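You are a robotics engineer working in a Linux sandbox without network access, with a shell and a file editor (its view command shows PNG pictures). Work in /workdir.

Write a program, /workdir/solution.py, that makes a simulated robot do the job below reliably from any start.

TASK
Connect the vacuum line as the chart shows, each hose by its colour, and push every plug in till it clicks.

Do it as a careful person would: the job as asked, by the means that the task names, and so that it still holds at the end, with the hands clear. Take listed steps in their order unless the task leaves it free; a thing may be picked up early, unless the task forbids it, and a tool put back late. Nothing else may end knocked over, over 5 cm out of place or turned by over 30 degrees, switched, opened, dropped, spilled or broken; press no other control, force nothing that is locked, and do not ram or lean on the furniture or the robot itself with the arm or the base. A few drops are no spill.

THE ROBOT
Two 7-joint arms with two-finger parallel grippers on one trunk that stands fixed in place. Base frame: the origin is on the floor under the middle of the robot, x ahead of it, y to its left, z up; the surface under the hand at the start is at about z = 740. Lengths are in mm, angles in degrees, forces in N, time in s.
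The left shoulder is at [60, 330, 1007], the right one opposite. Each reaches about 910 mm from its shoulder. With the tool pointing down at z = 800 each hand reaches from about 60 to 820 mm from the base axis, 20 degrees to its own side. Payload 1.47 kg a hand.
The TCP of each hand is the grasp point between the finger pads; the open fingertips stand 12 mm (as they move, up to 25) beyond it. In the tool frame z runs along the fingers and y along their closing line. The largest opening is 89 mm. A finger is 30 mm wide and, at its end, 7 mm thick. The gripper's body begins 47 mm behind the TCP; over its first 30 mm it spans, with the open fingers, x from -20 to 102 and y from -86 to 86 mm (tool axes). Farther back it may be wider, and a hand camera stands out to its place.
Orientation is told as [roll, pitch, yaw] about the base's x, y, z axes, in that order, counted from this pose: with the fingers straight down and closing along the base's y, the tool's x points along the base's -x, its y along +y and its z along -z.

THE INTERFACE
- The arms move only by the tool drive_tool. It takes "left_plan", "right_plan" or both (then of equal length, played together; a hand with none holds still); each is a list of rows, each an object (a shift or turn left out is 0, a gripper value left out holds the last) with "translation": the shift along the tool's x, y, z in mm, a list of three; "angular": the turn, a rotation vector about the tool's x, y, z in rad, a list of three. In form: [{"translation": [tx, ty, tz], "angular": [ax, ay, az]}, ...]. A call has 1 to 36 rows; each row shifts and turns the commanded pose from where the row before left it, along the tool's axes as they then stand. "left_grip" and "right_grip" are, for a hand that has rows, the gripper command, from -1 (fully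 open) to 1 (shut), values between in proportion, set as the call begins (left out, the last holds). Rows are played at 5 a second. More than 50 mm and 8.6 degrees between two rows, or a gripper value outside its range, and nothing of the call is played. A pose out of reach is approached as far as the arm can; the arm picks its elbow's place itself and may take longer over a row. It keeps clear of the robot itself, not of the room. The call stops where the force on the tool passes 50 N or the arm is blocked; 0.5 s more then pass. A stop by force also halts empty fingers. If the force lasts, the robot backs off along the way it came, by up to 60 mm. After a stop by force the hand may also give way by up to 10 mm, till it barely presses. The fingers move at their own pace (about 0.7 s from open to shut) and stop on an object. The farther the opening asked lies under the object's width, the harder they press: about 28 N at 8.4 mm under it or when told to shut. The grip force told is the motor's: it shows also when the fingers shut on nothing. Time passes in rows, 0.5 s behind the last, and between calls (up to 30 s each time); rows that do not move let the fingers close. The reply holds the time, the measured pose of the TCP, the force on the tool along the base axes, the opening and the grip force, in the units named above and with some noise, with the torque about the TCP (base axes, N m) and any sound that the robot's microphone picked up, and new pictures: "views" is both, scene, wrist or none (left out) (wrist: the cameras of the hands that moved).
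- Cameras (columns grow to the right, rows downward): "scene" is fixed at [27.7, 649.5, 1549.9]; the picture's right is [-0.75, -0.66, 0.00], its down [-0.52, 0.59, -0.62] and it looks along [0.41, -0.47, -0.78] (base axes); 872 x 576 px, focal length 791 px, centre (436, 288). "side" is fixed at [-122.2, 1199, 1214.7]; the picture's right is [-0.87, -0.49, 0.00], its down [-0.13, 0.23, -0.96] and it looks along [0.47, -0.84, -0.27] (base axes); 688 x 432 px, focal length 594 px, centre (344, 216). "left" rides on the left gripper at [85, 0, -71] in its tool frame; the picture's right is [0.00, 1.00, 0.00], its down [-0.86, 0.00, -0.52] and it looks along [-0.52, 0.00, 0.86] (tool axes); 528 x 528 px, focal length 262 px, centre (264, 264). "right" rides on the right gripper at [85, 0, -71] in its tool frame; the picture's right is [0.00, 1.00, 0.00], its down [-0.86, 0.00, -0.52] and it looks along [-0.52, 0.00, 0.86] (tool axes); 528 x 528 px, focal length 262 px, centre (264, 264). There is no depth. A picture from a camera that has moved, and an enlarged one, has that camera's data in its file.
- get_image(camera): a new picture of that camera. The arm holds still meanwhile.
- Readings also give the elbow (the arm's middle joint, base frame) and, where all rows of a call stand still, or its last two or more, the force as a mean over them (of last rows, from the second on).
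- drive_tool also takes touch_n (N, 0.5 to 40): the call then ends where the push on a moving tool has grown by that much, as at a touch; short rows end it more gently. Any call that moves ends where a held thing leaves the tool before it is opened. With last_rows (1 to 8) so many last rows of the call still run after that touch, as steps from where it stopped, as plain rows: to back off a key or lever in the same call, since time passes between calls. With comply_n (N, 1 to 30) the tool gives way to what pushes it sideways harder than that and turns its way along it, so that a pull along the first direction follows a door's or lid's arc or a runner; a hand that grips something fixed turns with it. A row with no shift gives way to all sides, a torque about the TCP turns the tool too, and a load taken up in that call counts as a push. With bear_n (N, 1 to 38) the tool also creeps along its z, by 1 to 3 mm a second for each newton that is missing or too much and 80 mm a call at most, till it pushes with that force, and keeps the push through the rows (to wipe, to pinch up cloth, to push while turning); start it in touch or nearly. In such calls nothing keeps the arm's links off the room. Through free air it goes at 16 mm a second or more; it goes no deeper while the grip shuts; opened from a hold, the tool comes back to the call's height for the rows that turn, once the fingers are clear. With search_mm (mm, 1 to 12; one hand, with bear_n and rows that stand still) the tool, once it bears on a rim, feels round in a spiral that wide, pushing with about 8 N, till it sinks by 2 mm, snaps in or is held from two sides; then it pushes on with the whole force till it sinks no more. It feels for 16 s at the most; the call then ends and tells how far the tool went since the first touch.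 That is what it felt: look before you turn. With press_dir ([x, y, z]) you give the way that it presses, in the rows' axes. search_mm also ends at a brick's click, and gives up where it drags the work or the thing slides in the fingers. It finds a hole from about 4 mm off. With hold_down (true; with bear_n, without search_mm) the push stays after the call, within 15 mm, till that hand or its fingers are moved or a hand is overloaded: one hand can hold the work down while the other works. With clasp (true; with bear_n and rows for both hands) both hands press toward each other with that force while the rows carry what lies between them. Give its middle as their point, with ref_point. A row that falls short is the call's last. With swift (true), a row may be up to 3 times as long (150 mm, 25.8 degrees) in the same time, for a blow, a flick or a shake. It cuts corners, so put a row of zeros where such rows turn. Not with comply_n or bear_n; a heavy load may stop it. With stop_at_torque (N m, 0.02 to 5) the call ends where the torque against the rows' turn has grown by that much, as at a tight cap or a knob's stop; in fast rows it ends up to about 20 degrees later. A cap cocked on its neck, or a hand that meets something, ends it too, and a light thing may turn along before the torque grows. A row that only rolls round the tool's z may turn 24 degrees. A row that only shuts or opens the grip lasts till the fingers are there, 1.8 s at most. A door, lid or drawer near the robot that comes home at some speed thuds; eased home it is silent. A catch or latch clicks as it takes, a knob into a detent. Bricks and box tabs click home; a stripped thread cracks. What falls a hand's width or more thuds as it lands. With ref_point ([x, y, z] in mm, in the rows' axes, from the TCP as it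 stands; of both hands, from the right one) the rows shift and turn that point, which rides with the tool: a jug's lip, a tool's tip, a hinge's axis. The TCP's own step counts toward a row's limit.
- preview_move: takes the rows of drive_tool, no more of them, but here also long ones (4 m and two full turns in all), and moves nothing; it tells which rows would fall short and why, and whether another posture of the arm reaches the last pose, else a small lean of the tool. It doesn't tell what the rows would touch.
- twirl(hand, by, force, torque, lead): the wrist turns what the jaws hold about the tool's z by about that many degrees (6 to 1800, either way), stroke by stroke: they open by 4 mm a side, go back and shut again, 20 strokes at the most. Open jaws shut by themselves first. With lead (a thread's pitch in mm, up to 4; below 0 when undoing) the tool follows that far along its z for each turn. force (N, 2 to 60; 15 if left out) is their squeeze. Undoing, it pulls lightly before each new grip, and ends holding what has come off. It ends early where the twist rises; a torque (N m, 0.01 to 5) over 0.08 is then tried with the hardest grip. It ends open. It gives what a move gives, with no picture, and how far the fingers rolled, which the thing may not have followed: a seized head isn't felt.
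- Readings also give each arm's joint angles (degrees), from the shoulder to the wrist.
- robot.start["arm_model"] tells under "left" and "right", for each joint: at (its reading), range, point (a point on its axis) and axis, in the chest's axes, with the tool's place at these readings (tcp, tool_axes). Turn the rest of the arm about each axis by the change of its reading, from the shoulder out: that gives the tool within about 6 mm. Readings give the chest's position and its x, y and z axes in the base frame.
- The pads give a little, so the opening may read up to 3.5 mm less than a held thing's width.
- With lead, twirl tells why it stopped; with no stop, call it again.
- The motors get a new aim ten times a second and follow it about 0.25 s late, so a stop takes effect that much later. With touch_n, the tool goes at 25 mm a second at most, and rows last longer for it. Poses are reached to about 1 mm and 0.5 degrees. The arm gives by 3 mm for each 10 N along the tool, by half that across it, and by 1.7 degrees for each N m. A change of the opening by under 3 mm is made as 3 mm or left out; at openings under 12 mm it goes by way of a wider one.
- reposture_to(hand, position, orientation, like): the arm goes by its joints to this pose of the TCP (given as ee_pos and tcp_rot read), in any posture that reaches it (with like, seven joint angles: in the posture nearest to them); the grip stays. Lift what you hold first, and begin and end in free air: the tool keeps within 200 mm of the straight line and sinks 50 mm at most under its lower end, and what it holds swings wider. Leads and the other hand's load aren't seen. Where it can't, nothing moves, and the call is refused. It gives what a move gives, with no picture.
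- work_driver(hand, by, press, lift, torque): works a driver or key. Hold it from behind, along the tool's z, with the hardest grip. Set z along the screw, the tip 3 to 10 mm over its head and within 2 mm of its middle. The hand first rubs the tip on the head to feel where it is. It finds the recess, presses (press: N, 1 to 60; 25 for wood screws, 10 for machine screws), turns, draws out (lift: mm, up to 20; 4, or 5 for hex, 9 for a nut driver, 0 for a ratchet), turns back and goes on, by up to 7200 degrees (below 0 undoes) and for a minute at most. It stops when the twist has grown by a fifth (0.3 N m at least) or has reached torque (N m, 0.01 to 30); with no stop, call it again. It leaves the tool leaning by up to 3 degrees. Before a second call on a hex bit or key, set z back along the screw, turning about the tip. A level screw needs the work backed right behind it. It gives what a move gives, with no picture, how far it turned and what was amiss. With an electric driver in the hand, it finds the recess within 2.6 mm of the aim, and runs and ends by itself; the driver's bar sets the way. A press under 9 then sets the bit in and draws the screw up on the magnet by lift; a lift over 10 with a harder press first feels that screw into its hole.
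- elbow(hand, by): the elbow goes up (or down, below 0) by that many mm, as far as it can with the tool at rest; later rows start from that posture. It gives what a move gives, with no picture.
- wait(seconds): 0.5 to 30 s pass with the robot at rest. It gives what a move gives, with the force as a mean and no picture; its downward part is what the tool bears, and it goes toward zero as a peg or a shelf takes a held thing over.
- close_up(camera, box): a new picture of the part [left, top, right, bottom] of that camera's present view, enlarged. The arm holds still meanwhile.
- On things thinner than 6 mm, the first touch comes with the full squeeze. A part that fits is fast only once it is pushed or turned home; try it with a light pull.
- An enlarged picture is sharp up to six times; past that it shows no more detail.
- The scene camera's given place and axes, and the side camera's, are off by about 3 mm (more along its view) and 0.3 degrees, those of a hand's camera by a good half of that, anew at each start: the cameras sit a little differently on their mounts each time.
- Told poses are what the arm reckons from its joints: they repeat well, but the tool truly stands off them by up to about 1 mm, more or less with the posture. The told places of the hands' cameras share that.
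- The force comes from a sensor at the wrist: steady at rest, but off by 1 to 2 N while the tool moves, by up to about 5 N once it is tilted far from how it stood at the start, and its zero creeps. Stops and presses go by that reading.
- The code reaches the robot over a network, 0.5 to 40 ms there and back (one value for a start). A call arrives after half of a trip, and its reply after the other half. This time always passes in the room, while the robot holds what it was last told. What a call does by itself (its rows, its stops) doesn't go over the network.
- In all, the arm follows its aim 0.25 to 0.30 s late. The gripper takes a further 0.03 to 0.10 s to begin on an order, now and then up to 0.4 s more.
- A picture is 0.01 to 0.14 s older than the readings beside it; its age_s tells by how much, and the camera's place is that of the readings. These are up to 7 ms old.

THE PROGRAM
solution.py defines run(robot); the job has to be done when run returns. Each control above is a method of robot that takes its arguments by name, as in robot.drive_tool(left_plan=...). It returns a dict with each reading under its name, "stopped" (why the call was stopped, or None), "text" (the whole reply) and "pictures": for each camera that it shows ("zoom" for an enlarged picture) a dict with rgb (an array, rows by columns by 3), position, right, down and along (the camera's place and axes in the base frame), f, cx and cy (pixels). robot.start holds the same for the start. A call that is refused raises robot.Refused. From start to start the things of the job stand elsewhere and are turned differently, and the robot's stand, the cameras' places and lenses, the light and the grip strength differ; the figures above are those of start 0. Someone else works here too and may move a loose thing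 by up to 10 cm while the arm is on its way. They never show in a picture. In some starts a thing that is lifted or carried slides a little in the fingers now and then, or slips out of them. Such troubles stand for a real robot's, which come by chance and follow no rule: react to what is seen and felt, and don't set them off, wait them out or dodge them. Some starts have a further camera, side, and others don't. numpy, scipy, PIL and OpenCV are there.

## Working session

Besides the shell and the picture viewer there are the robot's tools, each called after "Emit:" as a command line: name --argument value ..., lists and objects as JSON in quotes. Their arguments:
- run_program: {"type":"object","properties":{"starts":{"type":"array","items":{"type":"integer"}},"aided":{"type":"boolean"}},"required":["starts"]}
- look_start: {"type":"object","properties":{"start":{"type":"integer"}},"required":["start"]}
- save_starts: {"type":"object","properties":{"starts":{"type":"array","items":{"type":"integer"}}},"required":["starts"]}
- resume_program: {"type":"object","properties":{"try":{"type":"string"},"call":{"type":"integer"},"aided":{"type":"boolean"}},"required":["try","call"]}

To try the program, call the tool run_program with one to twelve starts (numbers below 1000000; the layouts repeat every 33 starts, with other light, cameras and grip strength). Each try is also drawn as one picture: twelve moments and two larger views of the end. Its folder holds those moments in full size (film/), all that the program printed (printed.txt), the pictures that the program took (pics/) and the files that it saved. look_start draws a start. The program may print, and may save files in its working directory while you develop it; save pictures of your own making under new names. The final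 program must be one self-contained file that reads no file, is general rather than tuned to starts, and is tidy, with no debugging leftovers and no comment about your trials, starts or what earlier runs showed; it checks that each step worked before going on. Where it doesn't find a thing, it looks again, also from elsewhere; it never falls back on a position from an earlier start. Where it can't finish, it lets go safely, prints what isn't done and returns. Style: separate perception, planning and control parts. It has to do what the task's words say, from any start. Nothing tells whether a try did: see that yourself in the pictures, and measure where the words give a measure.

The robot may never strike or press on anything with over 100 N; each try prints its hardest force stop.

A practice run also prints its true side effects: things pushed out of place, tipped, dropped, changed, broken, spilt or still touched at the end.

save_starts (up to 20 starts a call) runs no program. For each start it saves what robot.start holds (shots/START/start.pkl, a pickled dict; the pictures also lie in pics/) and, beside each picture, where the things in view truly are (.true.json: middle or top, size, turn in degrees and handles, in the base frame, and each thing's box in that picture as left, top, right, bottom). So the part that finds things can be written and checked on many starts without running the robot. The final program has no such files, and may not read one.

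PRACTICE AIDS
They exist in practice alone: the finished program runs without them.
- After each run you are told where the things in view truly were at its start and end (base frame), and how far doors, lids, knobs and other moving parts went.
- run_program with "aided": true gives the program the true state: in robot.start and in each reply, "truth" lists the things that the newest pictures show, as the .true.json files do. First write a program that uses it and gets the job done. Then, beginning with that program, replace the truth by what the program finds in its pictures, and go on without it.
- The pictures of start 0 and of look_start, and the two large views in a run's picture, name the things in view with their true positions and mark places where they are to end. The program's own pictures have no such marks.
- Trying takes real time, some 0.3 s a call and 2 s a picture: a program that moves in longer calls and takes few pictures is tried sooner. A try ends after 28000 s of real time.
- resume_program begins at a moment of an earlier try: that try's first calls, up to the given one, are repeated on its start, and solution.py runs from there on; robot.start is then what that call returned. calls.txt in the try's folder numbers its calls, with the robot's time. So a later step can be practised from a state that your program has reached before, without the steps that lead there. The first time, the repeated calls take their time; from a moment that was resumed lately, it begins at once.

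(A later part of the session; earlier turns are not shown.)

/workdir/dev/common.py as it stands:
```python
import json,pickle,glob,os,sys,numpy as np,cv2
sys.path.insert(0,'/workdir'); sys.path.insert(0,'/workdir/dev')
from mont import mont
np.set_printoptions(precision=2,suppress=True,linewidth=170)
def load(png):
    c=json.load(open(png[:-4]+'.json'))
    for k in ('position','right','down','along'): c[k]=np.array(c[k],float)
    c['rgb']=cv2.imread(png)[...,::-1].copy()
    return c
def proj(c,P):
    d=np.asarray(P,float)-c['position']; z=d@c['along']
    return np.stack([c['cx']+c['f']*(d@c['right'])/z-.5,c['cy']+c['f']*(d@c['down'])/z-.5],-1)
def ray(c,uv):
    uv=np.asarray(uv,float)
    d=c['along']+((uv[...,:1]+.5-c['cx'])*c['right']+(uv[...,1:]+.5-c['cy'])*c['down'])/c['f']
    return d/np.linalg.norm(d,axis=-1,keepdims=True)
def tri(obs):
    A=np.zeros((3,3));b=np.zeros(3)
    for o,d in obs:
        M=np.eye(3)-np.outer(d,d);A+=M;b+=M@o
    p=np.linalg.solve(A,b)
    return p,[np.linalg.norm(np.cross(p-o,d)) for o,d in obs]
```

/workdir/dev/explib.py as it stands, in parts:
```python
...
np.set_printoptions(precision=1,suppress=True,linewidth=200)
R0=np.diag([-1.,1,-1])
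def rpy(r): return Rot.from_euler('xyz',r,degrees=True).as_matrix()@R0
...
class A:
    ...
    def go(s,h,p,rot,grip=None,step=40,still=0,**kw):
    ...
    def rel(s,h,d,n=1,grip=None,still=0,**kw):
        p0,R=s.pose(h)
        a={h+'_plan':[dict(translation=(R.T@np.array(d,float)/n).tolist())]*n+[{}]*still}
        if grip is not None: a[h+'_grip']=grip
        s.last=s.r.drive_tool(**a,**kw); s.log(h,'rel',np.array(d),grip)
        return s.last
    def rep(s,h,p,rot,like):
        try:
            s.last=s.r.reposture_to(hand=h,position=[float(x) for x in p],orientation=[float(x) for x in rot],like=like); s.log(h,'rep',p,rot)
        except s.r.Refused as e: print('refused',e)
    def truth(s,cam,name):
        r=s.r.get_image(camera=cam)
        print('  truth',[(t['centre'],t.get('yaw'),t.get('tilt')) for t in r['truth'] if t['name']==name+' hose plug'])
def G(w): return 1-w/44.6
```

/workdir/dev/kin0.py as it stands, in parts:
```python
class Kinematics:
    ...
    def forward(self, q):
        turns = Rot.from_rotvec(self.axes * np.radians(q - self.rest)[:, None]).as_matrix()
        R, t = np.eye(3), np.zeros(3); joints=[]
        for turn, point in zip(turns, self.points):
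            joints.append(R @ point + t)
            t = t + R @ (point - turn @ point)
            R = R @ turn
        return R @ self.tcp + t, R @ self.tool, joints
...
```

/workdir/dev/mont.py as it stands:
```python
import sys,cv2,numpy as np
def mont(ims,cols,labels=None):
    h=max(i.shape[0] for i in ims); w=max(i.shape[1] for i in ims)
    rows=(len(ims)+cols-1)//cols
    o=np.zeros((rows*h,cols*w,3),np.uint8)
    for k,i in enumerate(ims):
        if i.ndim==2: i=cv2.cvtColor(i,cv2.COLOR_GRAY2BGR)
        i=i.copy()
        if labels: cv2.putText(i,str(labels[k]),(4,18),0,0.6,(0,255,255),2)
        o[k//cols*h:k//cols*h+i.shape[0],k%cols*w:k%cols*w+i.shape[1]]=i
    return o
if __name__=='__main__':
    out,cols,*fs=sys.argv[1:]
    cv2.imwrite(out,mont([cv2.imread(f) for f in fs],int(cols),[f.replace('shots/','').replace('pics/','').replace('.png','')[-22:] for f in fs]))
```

View /workdir/view/a.png

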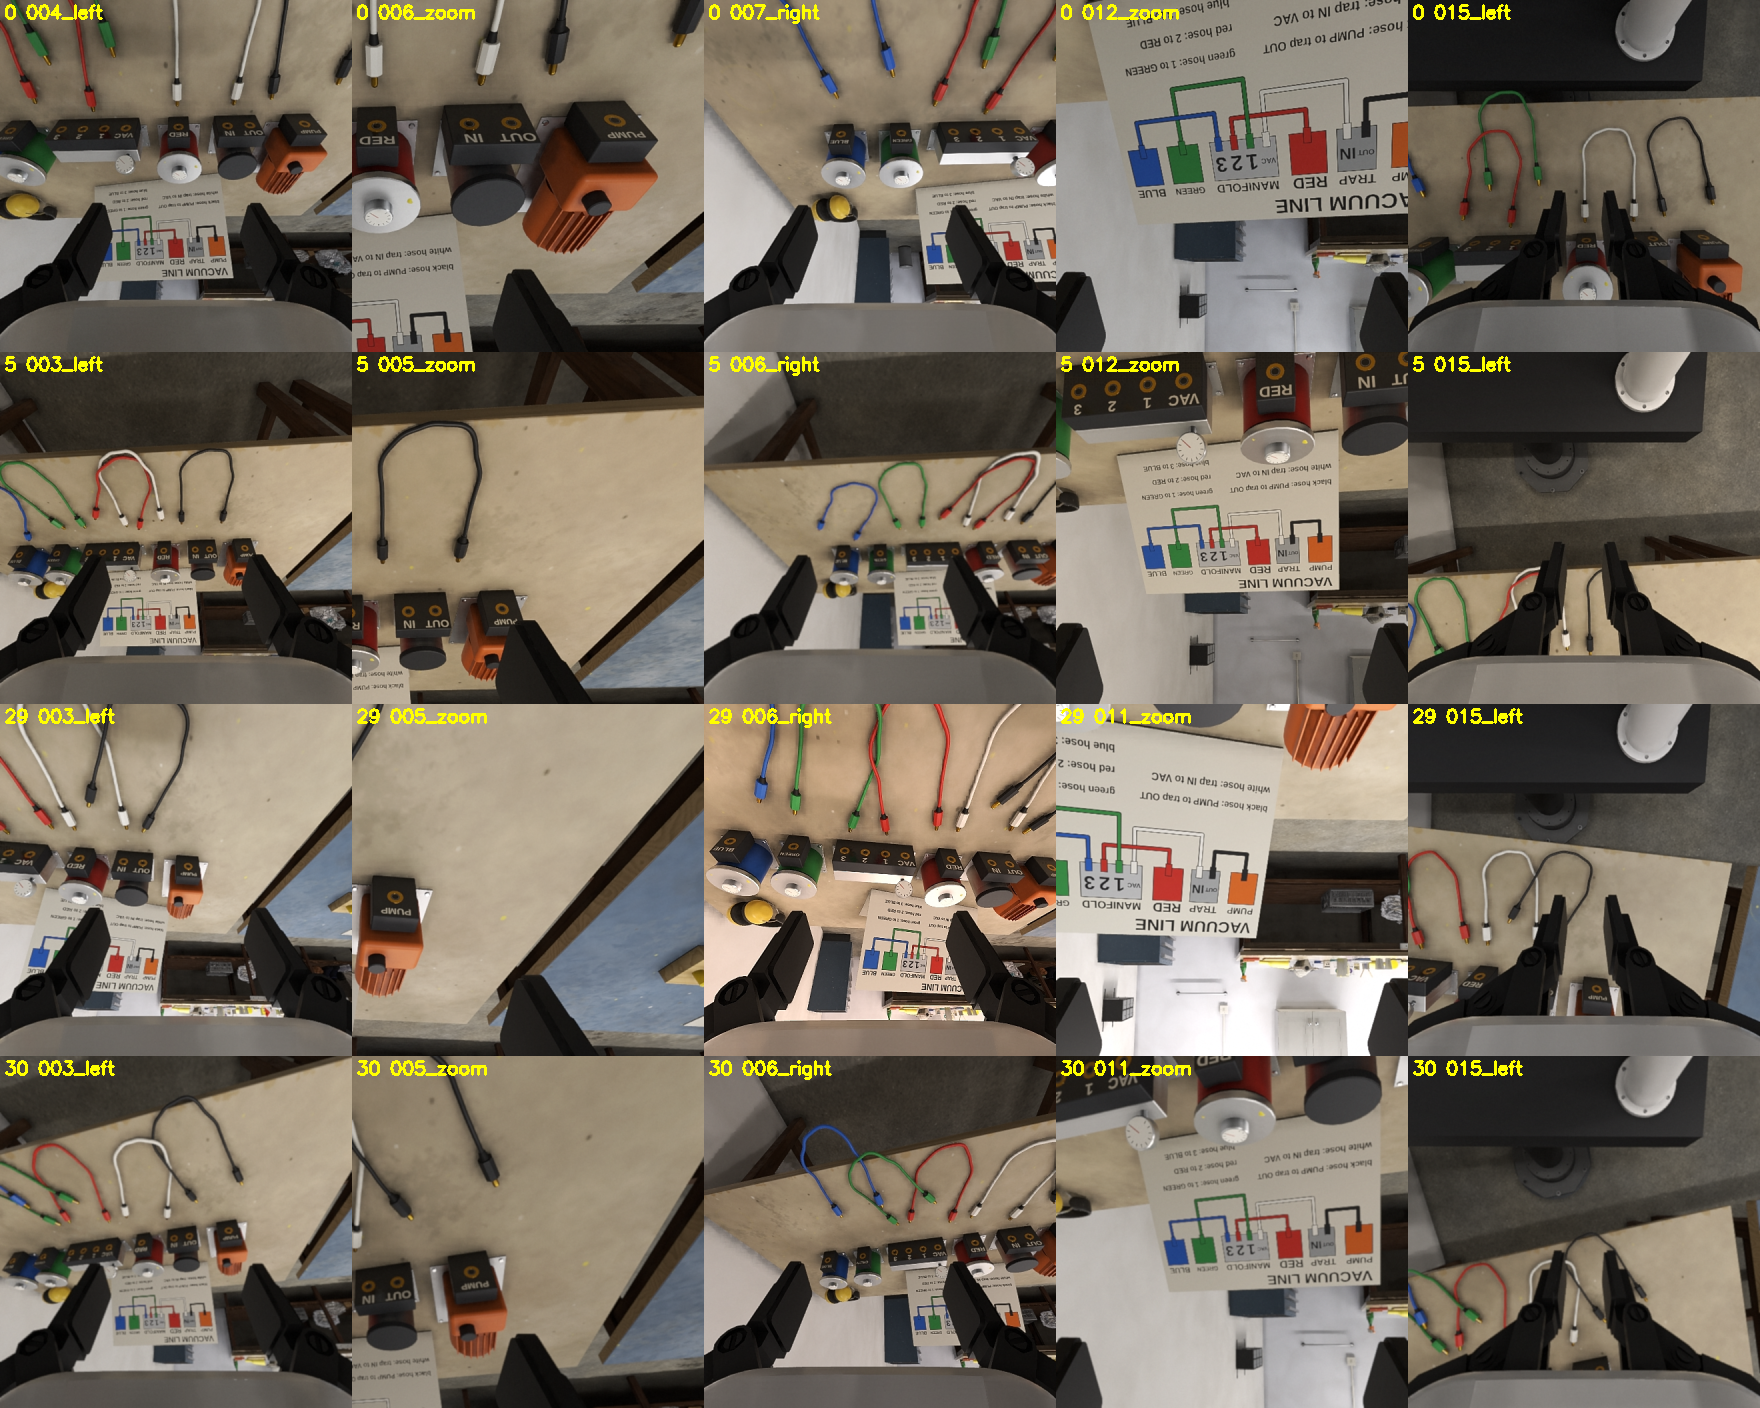

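```bash
cd /workdir; cat > dev/v.py <<'E'
from common import *
for s in (0,5,29,30,9):
    fs=sorted(glob.glob(f'runs/005_start{s}/pics/*.png'))[4:]
    for a,b in ((0,1),(0,2),(3,4),(6,7)):
        A=load(fs[a]);B=load(fs[b]); k=B['f']/A['f']
        u=np.arange(528.); mu=(u+.5-B['cx'])/k+A['cx']-.5; mv=(u+.5-B['cy'])/k+A['cy']-.5
        U,V=np.meshgrid(mu,mv); W=cv2.remap(A['rgb'],U.astype('f4'),V.astype('f4'),1).astype('f4')
        Z=B['rgb'].astype('f4')
        sh,_=cv2.phaseCorrelate(cv2.GaussianBlur(W.mean(2),(0,0),1),cv2.GaussianBlur(Z.mean(2),(0,0),1.7),cv2.createHanningWindow((528,528),cv2.CV_32F))
        W=cv2.GaussianBlur(W,(0,0),4);Z=cv2.GaussianBlur(Z,(0,0),4)
        m=(W.min(2)>60)&(W.max(2)<220)
        cen=np.zeros_like(m);cen[170:350,170:350]=1
        print(s,a,b,'ratio',np.median(Z[m]/W[m],0),'centre',np.median(Z[m&cen]/W[m&cen],0),'shift',np.array(sh),'means',A['rgb'].mean((0,1)).round(),Z.mean((0,1)).round())
# finger tip rows / symmetry in start pics
for s in (0,5,30,29,13,9,16,21,135,259,372,486):
    fs=sorted(glob.glob(f'runs/005_start{s}/pics/*.png'))
    o=[]
    for h in ('left','right'):
        ims=[cv2.imread(f).max(2) for f in fs[:-2] if h in os.path.basename(f)]
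        m=(np.max(ims,0)<62); 
        r=[]
        for sl in (slice(120,190),slice(338,408)):
            v=np.argmax(m[290:330,sl].sum(1)>8)+290; r+=[v,np.nonzero(m[v+3,sl])[0].mean()+sl.start]
        o.append(np.array(r))
    print(s,*o)
E
python3 dev/v.py 2>&1 | grep -v -i warn
```

```text
  v=np.argmax(m[290:330,sl].sum(1)>8)+290; r+=[v,np.nonzero(m[v+3,sl])[0].mean()+sl.start]
  ret = ret.dtype.type(ret / rcount)
0 0 1 ratio [0.94 0.94 0.94] centre [0.93 0.93 0.93] shift [ 0.02 -0.02] means [101.  93.  81.] [100.  92.  79.]
0 0 2 ratio [0.99 0.99 0.99] centre [0.98 0.98 0.99] shift [0.   0.04] means [101.  93.  81.] [108.  96.  83.]
0 3 4 ratio [0.97 0.97 0.97] centre [0.97 0.97 0.97] shift [-0.09  0.04] means [126. 117. 106.] [139. 129. 116.]
0 6 7 ratio [1.07 1.07 1.08] centre [1.07 1.08 1.08] shift [-0.01  0.01] means [116. 111. 103.] [131. 127. 122.]
5 0 1 ratio [1.12 1.12 1.13] centre [1.13 1.13 1.14] shift [ 0.02 -0.02] means [97. 87. 73.] [120. 107.  86.]
5 0 2 ratio [0.96 0.95 0.94] centre [0.96 0.96 0.95] shift [0.02 0.04] means [97. 87. 73.] [123. 109.  89.]
5 3 4 ratio [0.92 0.92 0.91] centre [0.92 0.92 0.91] shift [-0.03 -0.13] means [103.  94.  82.] [111. 101.  86.]
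5 6 7 ratio [0.97 0.97 0.97] centre [0.98 0.98 0.97] shift [0.13 0.11] means [130. 118. 104.] [123. 113. 100.]
29 0 1 ratio [0.96 0.95 0.95] centre [0.95 0.95 0.95] shift [0.01 0.01] means [134. 125. 112.] [136. 124. 109.]
29 0 2 ratio [0.93 0.92 0.92] centre [0.94 0.93 0.92] shift [ 0.06 -0.11] means [134. 125. 112.] [141. 132. 119.]
29 3 4 ratio [1. 1. 1.] centre [1. 1. 1.] shift [0.01 0.05] means [143. 122. 101.] [150. 129. 106.]
29 6 7 ratio [1.07 1.07 1.07] centre [1.07 1.07 1.07] shift [-0.04  0.03] means [148. 139. 131.] [171. 161. 151.]
30 0 1 ratio [0.92 0.91 0.91] centre [0.92 0.91 0.91] shift [-0.07 -0.02] means [112. 103.  90.] [111.  99.  83.]
30 0 2 ratio [0.85 0.84 0.82] centre [0.86 0.85 0.83] shift [-0.05 -0.07] means [112. 103.  90.] [120. 109.  92.]
30 3 4 ratio [0.94 0.94 0.93] centre [0.95 0.94 0.93] shift [ 0.02 -0.04] means [98. 89. 78.] [103.  93.  80.]
30 6 7 ratio [1.02 1.02 1.02] centre [1.02 1.02 1.01] shift [ 0.05 -0.19] means [123. 115. 105.] [142. 135. 126.]
9 0 1 ratio [0.85 0.85 0.84] centre [0.85 0.84 0.84] shift [ 0.04 -0.04] means [136. 131. 115.] [122. 115.  98.]
9 0 2 ratio [0.85 0.84 0.83] centre [0.84 0.84 0.82] shift [ 0.09 -0.08] means [136. 131. 115.] [132. 124. 107.]
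9 3 4 ratio [0.9  0.89 0.88] centre [0.9  0.89 0.87] shift [ 0.28 -0.6 ] means [115. 111.  99.] [119. 114.  98.]
9 6 7 ratio [0.91 0.9  0.9 ] centre [0.9  0.9  0.89] shift [-0.02  0.03] means [133. 130. 123.] [147. 146. 139.]
0 [305. 146. 305. 382.] [292.  178.7 308.  383.5]
5 [304. 143. 304. 385.] [305.  147.5 306.  379.5]
30 [312.  142.  312.  385.5] [308. 137. 302.  nan]
29 [306.  141.  307.  390.5] [310. 139. 310. 387.]
13 [312.  142.5 312.  389.5] [303. 142. 304. 381.]
9 [313.  140.5 313.  389. ] [311.  146.5 310.  384. ]
16 [312.  140.5 312.  383. ] [309.   144.5  308.   386.45]
21 [310.  143.5 309.  386. ] [305.   153.41 305.   386.  ]
135 [303. 138. 303. 379.] [313.  139.5 312.  386. ]
259 [305.  141.5 305.  383. ] [293.  130.5 311.  382.5]
372 [313.  139.5 312.  380. ] [305.  144.5 306.  381. ]
486 [306. 144. 306. 385.] [308. 139. 308. 380.]
```

```bash
cd /workdir; cat > dev/v.py <<'E'
from common import *
# average finger picture over all cameras, with a nominal box drawn on it
acc=[]
for s in range(36):
    for h in ('left','right'): acc.append(cv2.imread(f'shots/{s}/pics/000_{h}.png'))
acc=np.array(acc); acc=np.r_[acc,acc[:,:,::-1]]
print('body chroma',[ (np.median(a[475:520,200:330].reshape(-1,3),0)[::-1]).tolist() for a in acc[:12]])
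cam=dict(position=np.array([85,0,-71.]),right=np.array([0,1.,0]),down=np.array([-.856,0,-.517]),along=np.array([-.517,0,.856]),f=262.4,cx=264,cy=264)
st=pickle.load(open('shots/0/start.pkl','rb')); print(st['pictures']['right']['position']-st['right_ee_pos'])
cam['position']=np.array([85.2,0,-69.3])
out=[]
fs=sorted(glob.glob('runs/005_start5/pics/*_left.png'))[:-1]
for m in (np.median(acc,0).astype(np.uint8),np.max([cv2.imread(f) for f in fs],0)):
    k=4; im=cv2.resize(m[280:450,50:220],None,fx=k,fy=k,interpolation=cv2.INTER_CUBIC); im=(255*(im/255)**.55).astype(np.uint8)
    P=np.array([[x,y,z] for x in (-15,15) for y in (-44.4,-51.4) for z in (12,-20)])
    uv=(proj(cam,P)+.5-[50,280])*k-.5
    for i in range(8):
        for j in range(i):
            if (P[i]!=P[j]).sum()==1: cv2.line(im,tuple(uv[i].round().astype(int)),tuple(uv[j].round().astype(int)),(0,255,0),1)
    out.append(im)
cv2.imwrite('view/a.png',mont(out,2))
for s in (0,1,2,3):
    st=pickle.load(open(f'shots/{s}/start.pkl','rb')); print([st['pictures'][h]['position']-st[h+'_ee_pos'] for h in ('left','right')])
E
python3 dev/v.py
```

```text
body chroma [[92.0, 90.0, 87.0], [107.0, 104.0, 100.0], [99.0, 98.0, 100.0], [120.0, 117.0, 122.0], [152.0, 151.0, 144.0], [109.0, 108.0, 101.0], [111.0, 103.0, 97.0], [101.0, 96.0, 91.0], [102.0, 103.0, 102.0], [110.0, 116.0, 115.0], [104.0, 97.0, 90.0], [106.0, 100.0, 94.0]]
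[-85.2   0.1  69.3]
[array([-85.4,  -0.5,  70.3]), array([-85.2,   0.1,  69.3])]
[array([-85.2,   0.2,  70.5]), array([-84.9,   0. ,  69.5])]
[array([-85.2,   0.2,  70.6]), array([-85.1,  -0.1,  69.5])]
[array([-85.4,   0.1,  70.3]), array([-85.3,   0.3,  69.4])]
```

View /workdir/view/a.png

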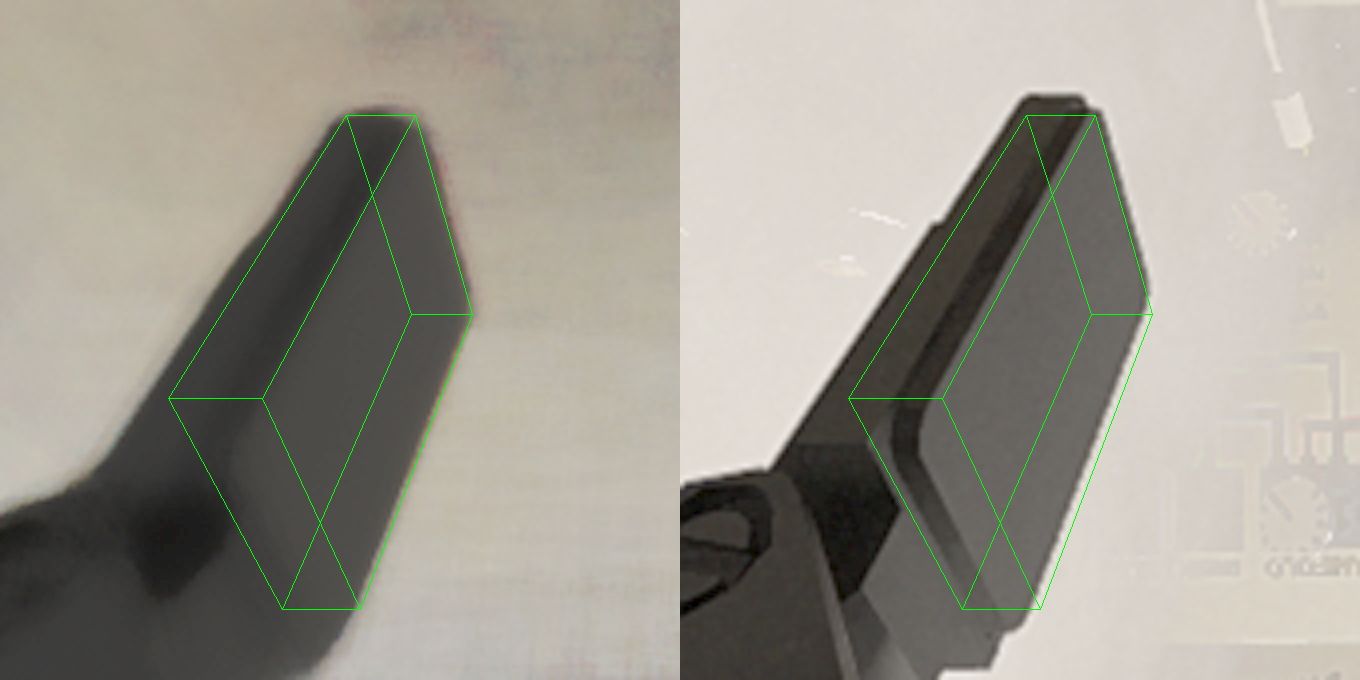

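```bash
cd /workdir; cat > src/00_head.py <<'E'
"""Connect the vacuum line: every hose goes, by its colour, into the sockets that the chart gives it.

Lengths are in mm, angles in degrees, forces in N, places in the robot's base frame.
"""
from dataclasses import dataclass, field

import cv2
import numpy as np
from scipy import ndimage
from scipy.optimize import least_squares
from scipy.spatial.transform import Rotation

COLOURS = ("black", "white", "green", "red", "blue")
SOCKET_COUNT = 2 * len(COLOURS)
UP = np.array([0.0, 0.0, 1.0])

# A plug is measured along its axis from its shoulder, the face of the body that carries the pin.
BODY_LENGTH = 38.0
BODY_RADIUS = 8.5
PIN_LENGTH = 18.0
PIN_RADIUS = 4.0
BOOT_LENGTH = 14.0
HOSE_RADIUS = 3.2

RING_OUTER = 10.5
RING_INNER = 6.0
SOCKET_HEIGHT = 40.0
NOMINAL_BENCH = 740.0

FINGER_WIDTH = 30.0
FINGER_THICKNESS = 7.0
FULL_OPENING = 89.0


def heading(yaw):
    """The level unit vector at this angle from straight ahead."""
    return np.array([np.cos(np.radians(yaw)), np.sin(np.radians(yaw)), 0.0])


def yaw_of(vector):
    return float(np.degrees(np.arctan2(vector[1], vector[0])))


def wrap(angle):
    return (angle + 180.0) % 360.0 - 180.0


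def unit(vectors):
    return vectors / np.linalg.norm(vectors, axis=-1, keepdims=True)


def frame(yaw, pitch=0.0):
    """Axes (as columns) whose x points along the yaw and is raised by the pitch."""
    return Rotation.from_euler("xyz", [0.0, -pitch, yaw], degrees=True).as_matrix()


FINGERS_DOWN = np.diag([-1.0, 1.0, -1.0])


@dataclass
class Pose:
    """A place with three axes (the columns of a rotation matrix)."""
    place: np.ndarray
    axes: np.ndarray

    def apply(self, points):
        return np.asarray(points, float) @ self.axes.T + self.place

    def local(self, points):
        return (np.asarray(points, float) - self.place) @ self.axes

    def inverse(self):
        return Pose(-self.place @ self.axes, self.axes.T)

    def moved(self, shift):
        return Pose(self.place + shift, self.axes)

    def __matmul__(self, other):
        return Pose(self.apply(other.place), self.axes @ other.axes)


def tool_pose(place, yaw, lean=0.0):
    """The tool with its camera trailing, heading along the yaw, the fingers leaning forward."""
    return Pose(np.array(place, float), frame(yaw, lean) @ FINGERS_DOWN)


E
cat > src/10_view.py <<'E'
# ======================================================================================
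# Perception
# ======================================================================================

class View:
    """A picture with its camera. `offset` corrects the camera's place, along its own axes."""

    def __init__(self, picture, offset=(0.0, 0.0, 0.0)):
        self.rgb = np.asarray(picture["rgb"], np.float32)
        axes = np.column_stack([picture[name] for name in ("right", "down", "along")])
        self.camera = Pose(np.asarray(picture["position"], float) + axes @ offset, axes)
        self.focal = picture["f"]
        self.centre = np.array([picture["cx"], picture["cy"]]) - 0.5

    def project(self, points):
        local = self.camera.local(points)
        return self.centre + self.focal * local[..., :2] / np.maximum(local[..., 2:], 1.0)

    def rays(self, pixels):
        flat = (np.asarray(pixels, float) - self.centre) / self.focal
        return unit(np.concatenate([flat, np.ones_like(flat[..., :1])], -1) @ self.camera.axes.T)

    def on_plane(self, pixels, point, normal):
        rays = self.rays(pixels)
        return self.camera.place + rays * (((point - self.camera.place) @ normal) / (rays @ normal))[..., None]

    def scale(self, point):
        """Pixels per mm at this point."""
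        return self.focal / self.camera.local(point)[2]

    def shows(self, points, margin=0.0):
        pixels = self.project(points)
        return ((pixels >= margin) & (pixels <= np.array(self.rgb.shape[1::-1]) - 1 - margin)).all(-1)


def smooth(image, sigma):
    return cv2.GaussianBlur(np.asarray(image, np.float32), (0, 0), sigma)


def sample(image, pixels):
    return ndimage.map_coordinates(image, [pixels[..., 1], pixels[..., 0]], order=1, mode="nearest")


@dataclass
class Outline:
    """Points on the rim of a model, with the rim's direction and a direction out of the model."""
    points: np.ndarray
    along: np.ndarray
    outward: np.ndarray

    @staticmethod
    def edge(start, end, outward, count=8):
        points = np.linspace(start, end, count)
        return Outline(points, np.tile(unit(points[-1] - points[0]), (count, 1)),
                       np.tile(np.asarray(outward, float), (count, 1)))

    @staticmethod
    def join(parts):
        return Outline(*(np.concatenate([getattr(part, name) for part in parts])
                         for name in ("points", "along", "outward")))


def fit_outline(view, signal, outline, place, spread, reaches, contrast):
    """Fit a model's rim to the places where `signal` drops by about `contrast` or more.

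    `place(values, points)` puts model points into the base frame; the values start at zero and are
    expected within `spread`. Edges are sought within each of `reaches` (mm) in turn.
    Returns the values and which rim points lie on an edge.
    """
    spread = np.asarray(spread, float)
    values = np.zeros(len(spread))
    for reach in reaches:
        scale = view.scale(place(values, outline.points).mean(0))
        pixels = view.project(place(values, outline.points))
        along, outward = (view.project(place(values, outline.points + 0.1 * way)) - pixels
                          for way in (outline.along, outline.outward))
        normals = unit(along[:, ::-1] * [1, -1])
        normals *= np.sign((normals * outward).sum(1))[:, None]

        span = max(2.0, reach * scale)
        steps = np.arange(-span - 3, span + 3.01, 0.25)
        profiles = sample(signal, pixels[:, None] + steps[:, None] * normals[:, None])
        drops = -16 * ndimage.gaussian_filter1d(profiles, 5, order=1)
        peaks = np.r_["1", np.diff(drops) < 0, [[False]] * len(drops)]
        peaks &= np.r_["1", [[False]] * len(drops), np.diff(drops) >= 0] & (abs(steps) <= span)
        merit = peaks * np.tanh(np.maximum(drops, 0) / contrast / 2) * (1 - 0.4 * (steps / span) ** 2)
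        best = merit.argmax(1)
        rows = np.arange(len(best))
        weights = np.clip(peaks[rows, best] * drops[rows, best] / contrast, 0, 1) ** 2
        edges = pixels + steps[best, None] * normals
        noise = max(0.6, 0.15 * span)

        def misses(trial):
            return ((view.project(place(trial, outline.points)) - edges) * normals).sum(1) / noise

        def residuals(trial):
            miss = misses(trial)
            return np.r_[weights * np.sign(miss) * np.sqrt(np.log1p(miss ** 2)), trial / spread]

        values = least_squares(residuals, values, x_scale=spread, max_nfev=20, diff_step=None).x
    return values, (weights > 0.4) & (abs(misses(values)) < 2)


def finger_outline(opening):
    """The rim of the wide open fingers as their own camera sees it, in the tool's frame."""
    parts = []
    for side in (-1, 1):
        inner, outer = side * opening / 2, side * (opening / 2 + FINGER_THICKNESS)
        parts += [Outline.edge([15, inner + 3.5 * side, 13], [15, outer - side, 13], [0, 0, 1], 6),
                  Outline.edge([15, outer, 10], [15, outer, -1], [0, side, 0]),
                  Outline.edge([11, inner, 12], [-11, inner, 12], [0, -side, 0]),
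                  Outline.edge([-15, inner, 8], [-15, inner, -17], [0, -side, 0])]
    return Outline.join(parts)


def camera_offset(views, tool, opening):
    """How far a hand camera sits off its told place, from where its own open fingers show.

    The views differ in background, so the brightest value of each pixel leaves only the fingers dark.
    `tool` is the tool's pose at the last view. Returns None if the fingers don't stand out.
    """
    view = views[-1]
    darkness = -np.max([each.rgb.mean(2) for each in views], 0)
    offset, found = fit_outline(view, darkness, finger_outline(opening),
                                lambda shift, points: tool.apply(points) - view.camera.axes @ shift,
                                (4, 4, 4), (5, 3, 1.5, 1), 25)
    return offset if found.mean() > 0.6 else None


E
cat > src/20_sockets.py <<'E'
def amber(rgb):
    """How strongly each pixel has the yellow-brown of brass pins and socket rings."""
    return np.minimum(rgb[..., 0], 1.6 * rgb[..., 1]) - 1.3 * rgb[..., 2]


def ring_outline():
    angles = np.linspace(0, 2 * np.pi, 40, endpoint=False)
    radial = np.column_stack([0 * angles, np.cos(angles), np.sin(angles)])
    along = np.cross([1, 0, 0], radial)
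    return Outline.join([Outline(RING_OUTER * radial, along, radial), Outline(RING_INNER * radial, along, -radial)])


def fit_ring(view, guess, yaw, depth_spread, reaches=(2, 1, 0.5)):
    """The middle of the socket ring near `guess`, and the share of its rim that shows."""
    sight = unit(guess - view.camera.place)
    side = unit(np.cross(UP, sight))
    ways = np.array([side, np.cross(sight, side), sight])
    axes = frame(yaw)
    values, found = fit_outline(view, amber(view.rgb), ring_outline(),
                                lambda shift, points: points @ axes.T + guess + shift @ ways,
                                (5, 5, depth_spread), reaches, 10)
    return guess + values @ ways, found.mean()


def find_rings(view, yaw):
    """The middles of all empty socket rings in a view; their distance is judged by their size."""
    hue, saturation, value = cv2.split(cv2.cvtColor(smooth(view.rgb, 0.8) / 255, cv2.COLOR_RGB2HSV))
    mask = ((hue > 24) & (hue < 56) & (saturation > 0.55) & (value > 0.12)).astype(np.uint8)
    contours, nesting = cv2.findContours(mask, cv2.RETR_CCOMP, cv2.CHAIN_APPROX_NONE)
    rings = []
    for index, contour in enumerate(contours):
        if nesting[0, index, 2] < 0 or len(contour) < 20:
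            continue
        pixels = contour[:, 0].astype(float)
        guess = view.on_plane(cv2.fitEllipse(contour)[0], (NOMINAL_BENCH + SOCKET_HEIGHT) * UP, UP)
        if not 100 < view.camera.local(guess)[2] < 1200:
            continue
        radii = np.linalg.norm(view.on_plane(pixels, guess, heading(yaw)) - guess, axis=1) / RING_OUTER
        if radii.min() > 0.5 and radii.max() < 1.6:
            middle, share = fit_ring(view, guess, yaw, 40)
            if share > 0.6:
                rings.append(middle)
    return rings


@dataclass
class Bench:
    """The row of sockets, from left to right, the way that plugs go into them, and the bench top."""
    sockets: np.ndarray
    yaw: float
    top: float

    @property
    def pose(self):
        """At the foot of the panels, in the middle of the row: x into the sockets, y to the left."""
        middle = (self.sockets[0] + self.sockets[-1]) / 2
        return Pose(np.array([middle[0], middle[1], self.top]), frame(self.yaw))


def find_bench(views, yaw=0.0):
    """The sockets that stand in one level row, from several views; None if there is no such row."""
    sightings = [(view.camera.place, ring) for view in views for ring in find_rings(view, yaw)]
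    if len(sightings) < 3:
        return None
    eyes, rings = (np.array(part) for part in zip(*sightings))
    height = np.median(rings[:, 2])
    rings = eyes + (rings - eyes) * ((height - eyes[:, 2]) / (rings - eyes)[:, 2])[:, None]

    lines = [abs((rings - a) @ unit(np.cross(b - a, UP))) < 12
             for a in rings for b in rings if b[1] - a[1] > 80]
    if not lines:
        return None
    rings = rings[max(lines, key=np.sum)]
    rings = rings[np.argsort(-rings[:, 1])]
    sockets = np.array([group.mean(0) for group in np.split(rings, np.nonzero(np.diff(rings[:, 1]) < -22)[0] + 1)])
    slope = np.polyfit(sockets[:, 1], sockets[:, 0], 1)[0]
    return Bench(sockets, -np.degrees(np.arctan(slope)), height - SOCKET_HEIGHT)


E
cat > dev/lib.py <<'E'
from common import *
import time
exec(''.join(open(f).read() for f in sorted(glob.glob('/workdir/src/[0-9]*.py'))),globals())
def pics(run): return sorted(glob.glob(f'/workdir/runs/{run}/pics/*.png'))
E
cat > dev/v.py <<'E'
from lib import *
O=[];RES=[]
for s,zt in zip((0,5,30,29,13,9,16,21,135,259,372,486),(749,756,742,757,748,744,758,745,751,745,746,739)):
    fs=pics(f'005_start{s}'); off={}
    for h in ('left','right'):
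        vs=[View(load(f)) for f in fs[:-2] if h in os.path.basename(f)][:2][::-1]
        cam=vs[-1].camera
        A=np.array([[0,1,0],[-.8558,0,-.5173],[-.5173,0,.8558]]).T
        tool=cam@Pose(np.array([85.2,0,-70.4 if h=='left' else -69.4]),A).inverse()
        dark=-np.max([e.rgb.mean(2) for e in vs],0)
        o,found=fit_outline(vs[-1],dark,finger_outline(88.8),lambda sh,p: tool.apply(p)-cam.axes@sh,(4,4,4),(5,3,1.5,1),25)
        O.append(A@o); off[h]=o
        print(s,h,A@o,found.mean().round(2),end=' | ')
    t=time.time()
    V=[View(load(fs[k]),off[h]) for k,h in ((5,'left'),(6,'left'),(8,'right'),(9,'right'))]
    b=find_bench(V); b2=find_bench(V,b.yaw)
    print(len(b.sockets),len(b2.sockets),round(b2.yaw,1),round(b.top-zt+8.5,1),round(b2.top-zt+8.5,1),round(time.time()-t,1))
    if s in(0,5): print(b2.pose.local(b2.sockets)[:,:2].T.round(1))
O=np.array(O); print(O[0::2].mean(0),O[1::2].mean(0),O.std(0))
E
python3 dev/v.py
```

```text
0 left [-0.75 -0.29  0.2 ] 0.73 | 0 right [ 0.58 -1.1  -0.37] 0.73 | 10 10 1.8 -1.7 -2.5 0.4
[[  -0.    -0.4   -0.5   -0.9   -0.1   -0.2   -0.4   -0.5   -0.8    0. ]
 [ 374.6  263.   217.2  115.4    4.7  -41.2  -87.2 -133.1 -244.  -374.6]]
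5 left [-2.59 -0.32  0.42] 0.8 | 5 right [ 0.62 -0.01 -2.14] 0.73 | 10 10 3.0 5.0 4.7 0.6
[[   0.    -0.6   -0.4   -0.6   -0.3   -0.3   -0.4   -0.2   -0.8   -0. ]
 [ 369.2  255.1  210.   110.1    1.4  -43.6  -88.6 -133.6 -243.2 -369.2]]
30 left [-0.29 -0.25  3.98] 0.73 | 30 right [-1.54  1.82  0.61] 0.8 | 10 10 12.7 -3.3 4.9 0.5
29 left [-3.78 -0.94  2.9 ] 0.8 | 29 right [-1.69  0.18  2.03] 0.8 | 10 10 -6.0 -1.6 -1.1 0.4
13 left [-1.67 -1.05  3.64] 0.78 | 13 right [-1.68  0.6  -2.01] 0.82 | 10 10 -8.8 -4.7 -0.8 0.4
9 left [-1.02 -0.58  3.8 ] 0.8 | 9 right [ 1.01 -0.71 -0.7 ] 0.8 | 10 10 13.3 -2.5 3.3 0.4
16 left [-0.12  0.4   2.09] 0.8 | 16 right [-0.94 -0.65  0.01] 0.77 | 10 10 1.8 0.4 -1.1 0.3
21 left [-0.99 -0.29  1.66] 0.78 | 21 right [-1.69 -0.56  0.82] 0.73 | 10 10 -6.9 -1.9 1.3 0.4
135 left [-2.64  1.77 -0.31] 0.8 | 135 right [-0.32  0.2   2.16] 0.8 | 10 10 11.7 -5.1 0.7 0.4
259 left [-1.72  0.41  0.13] 0.8 | 259 right [-0.08  0.45  2.2 ] 0.73 | 10 10 -3.8 0.5 0.5 0.4
372 left [0.36 1.37 3.35] 0.73 | 372 right [-0.45  0.09 -0.53] 0.73 | 10 10 13.4 -6.7 0.5 0.5
486 left [-1.53 -0.08  0.19] 0.8 | 486 right [-0.96  1.58  1.57] 0.73 | 10 10 2.9 1.9 2.2 0.5
[-1.39  0.01  1.84] [-0.6   0.16  0.3 ] [1.11 0.84 1.71]
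```

```bash
cd /workdir; cat > dev/v.py <<'E'
from lib import *
A=np.array([[0,1,0],[-.8558,0,-.5173],[-.5173,0,.8558]]).T
D=[]
for s in (0,5,30,29,13,9,16,21,135,259,372,486):
    fs=pics(f'005_start{s}')
    for h in ('left','right'):
        vs=[View(load(f)) for f in fs[:-2] if h in os.path.basename(f)]
        D.append((vs[0],-np.max([e.rgb.mean(2) for e in vs],0),vs[0].camera@Pose(np.array([85.2,0,-70.4 if h=='left' else -69.4]),A).inverse()))
def model(xr,zt,th,zp,xp):
    parts=[]
    for side in (-1,1):
        i,o=side*44.4,side*(44.4+th)
        parts += [Outline.edge([xr, i + 3.5 * side, zt], [xr, o - side, zt], [0, 0, 1], 6),
                  Outline.edge([xr, o, 10], [xr, o, 0], [0, side, 0]),
                  Outline.edge([11, i, zp], [-11, i, zp], [0, -side, 0]),
                  Outline.edge([xp, i, 8], [xp, i, -16], [0, -side, 0])]
    return Outline.join(parts)
for m in [(15,13,7,12,-15),(16,13.5,7,12.5,-15),(16,13,7,12,-15),(16,13,7.5,12,-15),(16,13,7,13,-14),(16,13,7,14,-14),(16,12.5,7,13,-14),(16,13,7,13,-13)]:
    R=[fit_outline(v,d,model(*m),lambda sh,p: t.apply(p)-v.camera.axes@sh,(4,4,4),(5,3,1.5,1),25) for v,d,t in D]
    O=np.array([A@r[0] for r in R]);F=np.mean([r[1] for r in R],0).reshape(2,30).mean(0)
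    print(m,O[0::2].mean(0),O[1::2].mean(0),O.std(0),[F[a:b].mean().round(2).item() for a,b in((0,6),(6,14),(14,22),(22,30))])
# ring radii
vs=[View(load(f)) for f in ('runs/003_start0/pics/002_zoom.png','runs/003_start0/pics/007_zoom.png','runs/004_start0/pics/028_zoom.png','runs/005_start0/pics/006_zoom.png')]
g=np.array([509.3,307.3,780]); obs=[]
for v in vs:
    p,sh=fit_ring(v,g,1.8,40); print(p,sh); obs.append((v.camera.place,unit(p-v.camera.place)))
P,e=tri(obs); print(P,np.array(e))
for v,(o,d) in zip(vs,obs):
    c=o+d*((P-o)@d); a=np.linspace(0,2*np.pi,60); r=np.arange(2,13,.05)
    pts=c+np.stack([0*a,np.cos(a),np.sin(a)],-1)[:,None]@frame(1.8).T*r[:,None]
    pr=np.median(sample(amber(v.rgb),v.project(pts)),0); h=(pr.max()+pr[-1])/2; print(r[pr>h][[0,-1]],pr.max(),pr[-1])
E
python3 dev/v.py
```

```text
(15, 13, 7, 12, -15) [-1.38  0.01  1.74] [-0.59  0.16  0.3 ] [1.11 0.84 1.66] [0.34, 1.0, 0.66, 0.99]
(16, 13.5, 7, 12.5, -15) [-0.47  0.01  2.26] [0.28 0.2  1.02] [1.13 0.86 1.57] [0.38, 1.0, 0.64, 0.74]
(16, 13, 7, 12, -15) [-0.49  0.03  1.61] [0.28 0.21 0.68] [1.13 0.86 1.5 ] [0.38, 1.0, 0.63, 0.76]
(16, 13, 7.5, 12, -15) [ 0.35 -0.01  1.93] [1.08 0.21 0.05] [1.12 0.86 1.84] [0.75, 0.99, 0.91, 0.05]
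(16, 13, 7, 13, -14) [-0.27 -0.    2.83] [0.49 0.15 0.89] [1.08 0.85 1.9 ] [1.0, 1.0, 0.97, 1.0]
(16, 13, 7, 14, -14) [-0.43  0.01  3.35] [0.34 0.15 1.4 ] [1.09 0.84 1.92] [1.0, 1.0, 0.98, 1.0]
(16, 12.5, 7, 13, -14) [-0.34  0.01  2.58] [0.42 0.15 0.62] [1.08 0.85 1.92] [1.0, 1.0, 0.98, 1.0]
(16, 13, 7, 13, -13) [0.1  0.03 2.57] [0.9  0.14 0.58] [1.05 0.85 1.92] [0.98, 0.79, 0.98, 0.97]
[512.65 307.25 776.58] 1.0
[513.44 307.27 777.2 ] 1.0
[513.33 307.42 777.95] 0.925
[512.94 307.   778.24] 1.0
[513.21 307.3  777.31] [0.92 0.04 0.61 0.31]
[ 6.   10.55] 71.81943 -0.104335144
[ 6.1  10.45] 71.63606 -0.76362795
[ 6.05 10.45] 96.468475 -0.17987406
[ 5.9 10.6] 67.2906 2.0224795
```

```bash
cd /workdir; python3 - <<'E'
s=open('src/10_view.py').read()
a=s.index('        parts += [Outline.edge([15, inner'); b=s.index('    return Outline.join(parts)')
s=s[:a]+'''        parts += [Outline.edge([16, inner + 3.5 * side, 12], [16, outer - side, 12], [0, 0, 1], 6),
                  Outline.edge([16, outer, 9], [16, outer, -1], [0, side, 0]),
                  Outline.edge([11, inner, 12.3], [-11, inner, 12.3], [0, -side, 0]),
                  Outline.edge([-14, inner, 7], [-14, inner, -17], [0, -side, 0])]
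'''+s[b:]
open('src/10_view.py','w').write(s)
s=open('dev/explib.py').read()
s=s.replace("R0=np.diag","import builtins\ndef print(*a): builtins.print(*a,file=open('log.txt','a'))\nR0=np.diag")
open('dev/explib.py','w').write(s)
E
cat dev/explib.py - > solution.py <<'E'
def run(robot):
    a=A(robot); h='left'
    a.rep(h,[430,300,1000],[0,0,0],[0,-10,0,110,0,80,-165])
    a.go(h,[444,317,800],[0,0,1],grip=G(32))
    a.go(h,[444,317,766.5],[0,0,1],step=10,touch_n=5)
    a.rel(h,[0,0,0],grip=1)
    z=a.pose(h)[0][2]+31.5
    a.rel(h,[0,0,31.5],n=3)
    d=np.array([1,.031,0]); home=np.array([465,305.2,z])
    for mode,off in (('plain',(0,0)),('plain',(1.5,0)),('plain',(2.5,0)),('plain',(0,2.5)),('bear',(0,0)),('comply',(1.5,0)),('comply',(0,2.5)),('search',(0,0)),('search',(3.5,0)),('search',(0,-4.5))):
        print('---',mode,off)
        for i in range(2): a.go(h,home+[0,*off],[0,0,1.8])
        try:
            if mode=='plain':
                a.rel(h,12*d,n=4,touch_n=10)
                if not a.last['stopped']: a.rel(h,30*d,n=15,touch_n=38)
            elif mode=='bear': a.rel(h,0*d,n=15,bear_n=36,press_dir=[-1,0,0])
            elif mode=='comply': a.rel(h,0*d,n=15,bear_n=36,press_dir=[-1,0,0],comply_n=3)
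            else: a.rel(h,0*d,n=10,bear_n=36,press_dir=[-1,0,0],search_mm=5)
        except robot.Refused as e: print('refused',e)
        a.truth(h,'white'); robot.close_up(camera=h,box=[200,270,328,398])
        a.rel(h,-40*d,n=10)
        a.truth(h,'white')
E
```

```text
(no output)
```

Emit:
run_program --starts '[0]' --aided true

```text
start 0: the program ran to its end; ended at 98 s after 79 calls; force stops 0; side effects: white hose a is still touched; picture: runs/006_start0/film.png
truly, at the start (base frame, mm): black hose middle [317.0, 411.0, 744.0]; black hose plug middle [418.0, 497.0, 749.0], turned -76.0 degrees; black hose plug middle [447.0, 385.0, 749.0], turned -76.0 degrees; white hose middle [340.0, 257.0, 744.0]; white hose plug middle [458.0, 317.0, 749.0], turned -89.0 degrees; white hose plug middle [460.0, 201.0, 749.0], turned -89.0 degrees; red hose middle [347.0, -8.0, 746.0]; red hose plug middle [473.0, 27.0, 749.0], turned -99.0 degrees; red hose plug middle [456.0, -85.0, 749.0], turned -100.0 degrees; green hose middle [260.0, 23.0, 744.0]; green hose plug middle [373.0, 92.0, 749.0], turned -84.0 degrees; green hose plug middle [385.0, -23.0, 749.0], turned -85.0 degrees; blue hose middle [310.0, -282.0, 744.0]; blue hose plug middle [401.0, -186.0, 749.0], turned -70.0 degrees; blue hose plug middle [442.0, -295.0, 749.0], turned -70.0 degrees
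truly, at the end (base frame, mm): black hose middle [317.0, 411.0, 744.0]; black hose plug middle [418.0, 497.0, 749.0], turned -76.0 degrees; black hose plug middle [447.0, 385.0, 749.0], turned -76.0 degrees; white hose middle [344.0, 255.0, 753.0]; white hose plug middle [462.0, 305.0, 780.0], turned -88.0 degrees; white hose plug middle [462.0, 200.0, 749.0], turned -90.0 degrees; red hose middle [347.0, -8.0, 746.0]; red hose plug middle [473.0, 27.0, 749.0], turned -99.0 degrees; red hose plug middle [456.0, -85.0, 749.0], turned -100.0 degrees; green hose middle [260.0, 23.0, 744.0]; green hose plug middle [373.0, 92.0, 749.0], turned -84.0 degrees; green hose plug middle [385.0, -23.0, 749.0], turned -85.0 degrees; blue hose middle [310.0, -282.0, 744.0]; blue hose plug middle [401.0, -186.0, 749.0], turned -70.0 degrees; blue hose plug middle [442.0, -295.0, 749.0], turned -70.0 degrees; hose chart middle [843.0, 145.0, 873.0], turned -80.0 degrees
```

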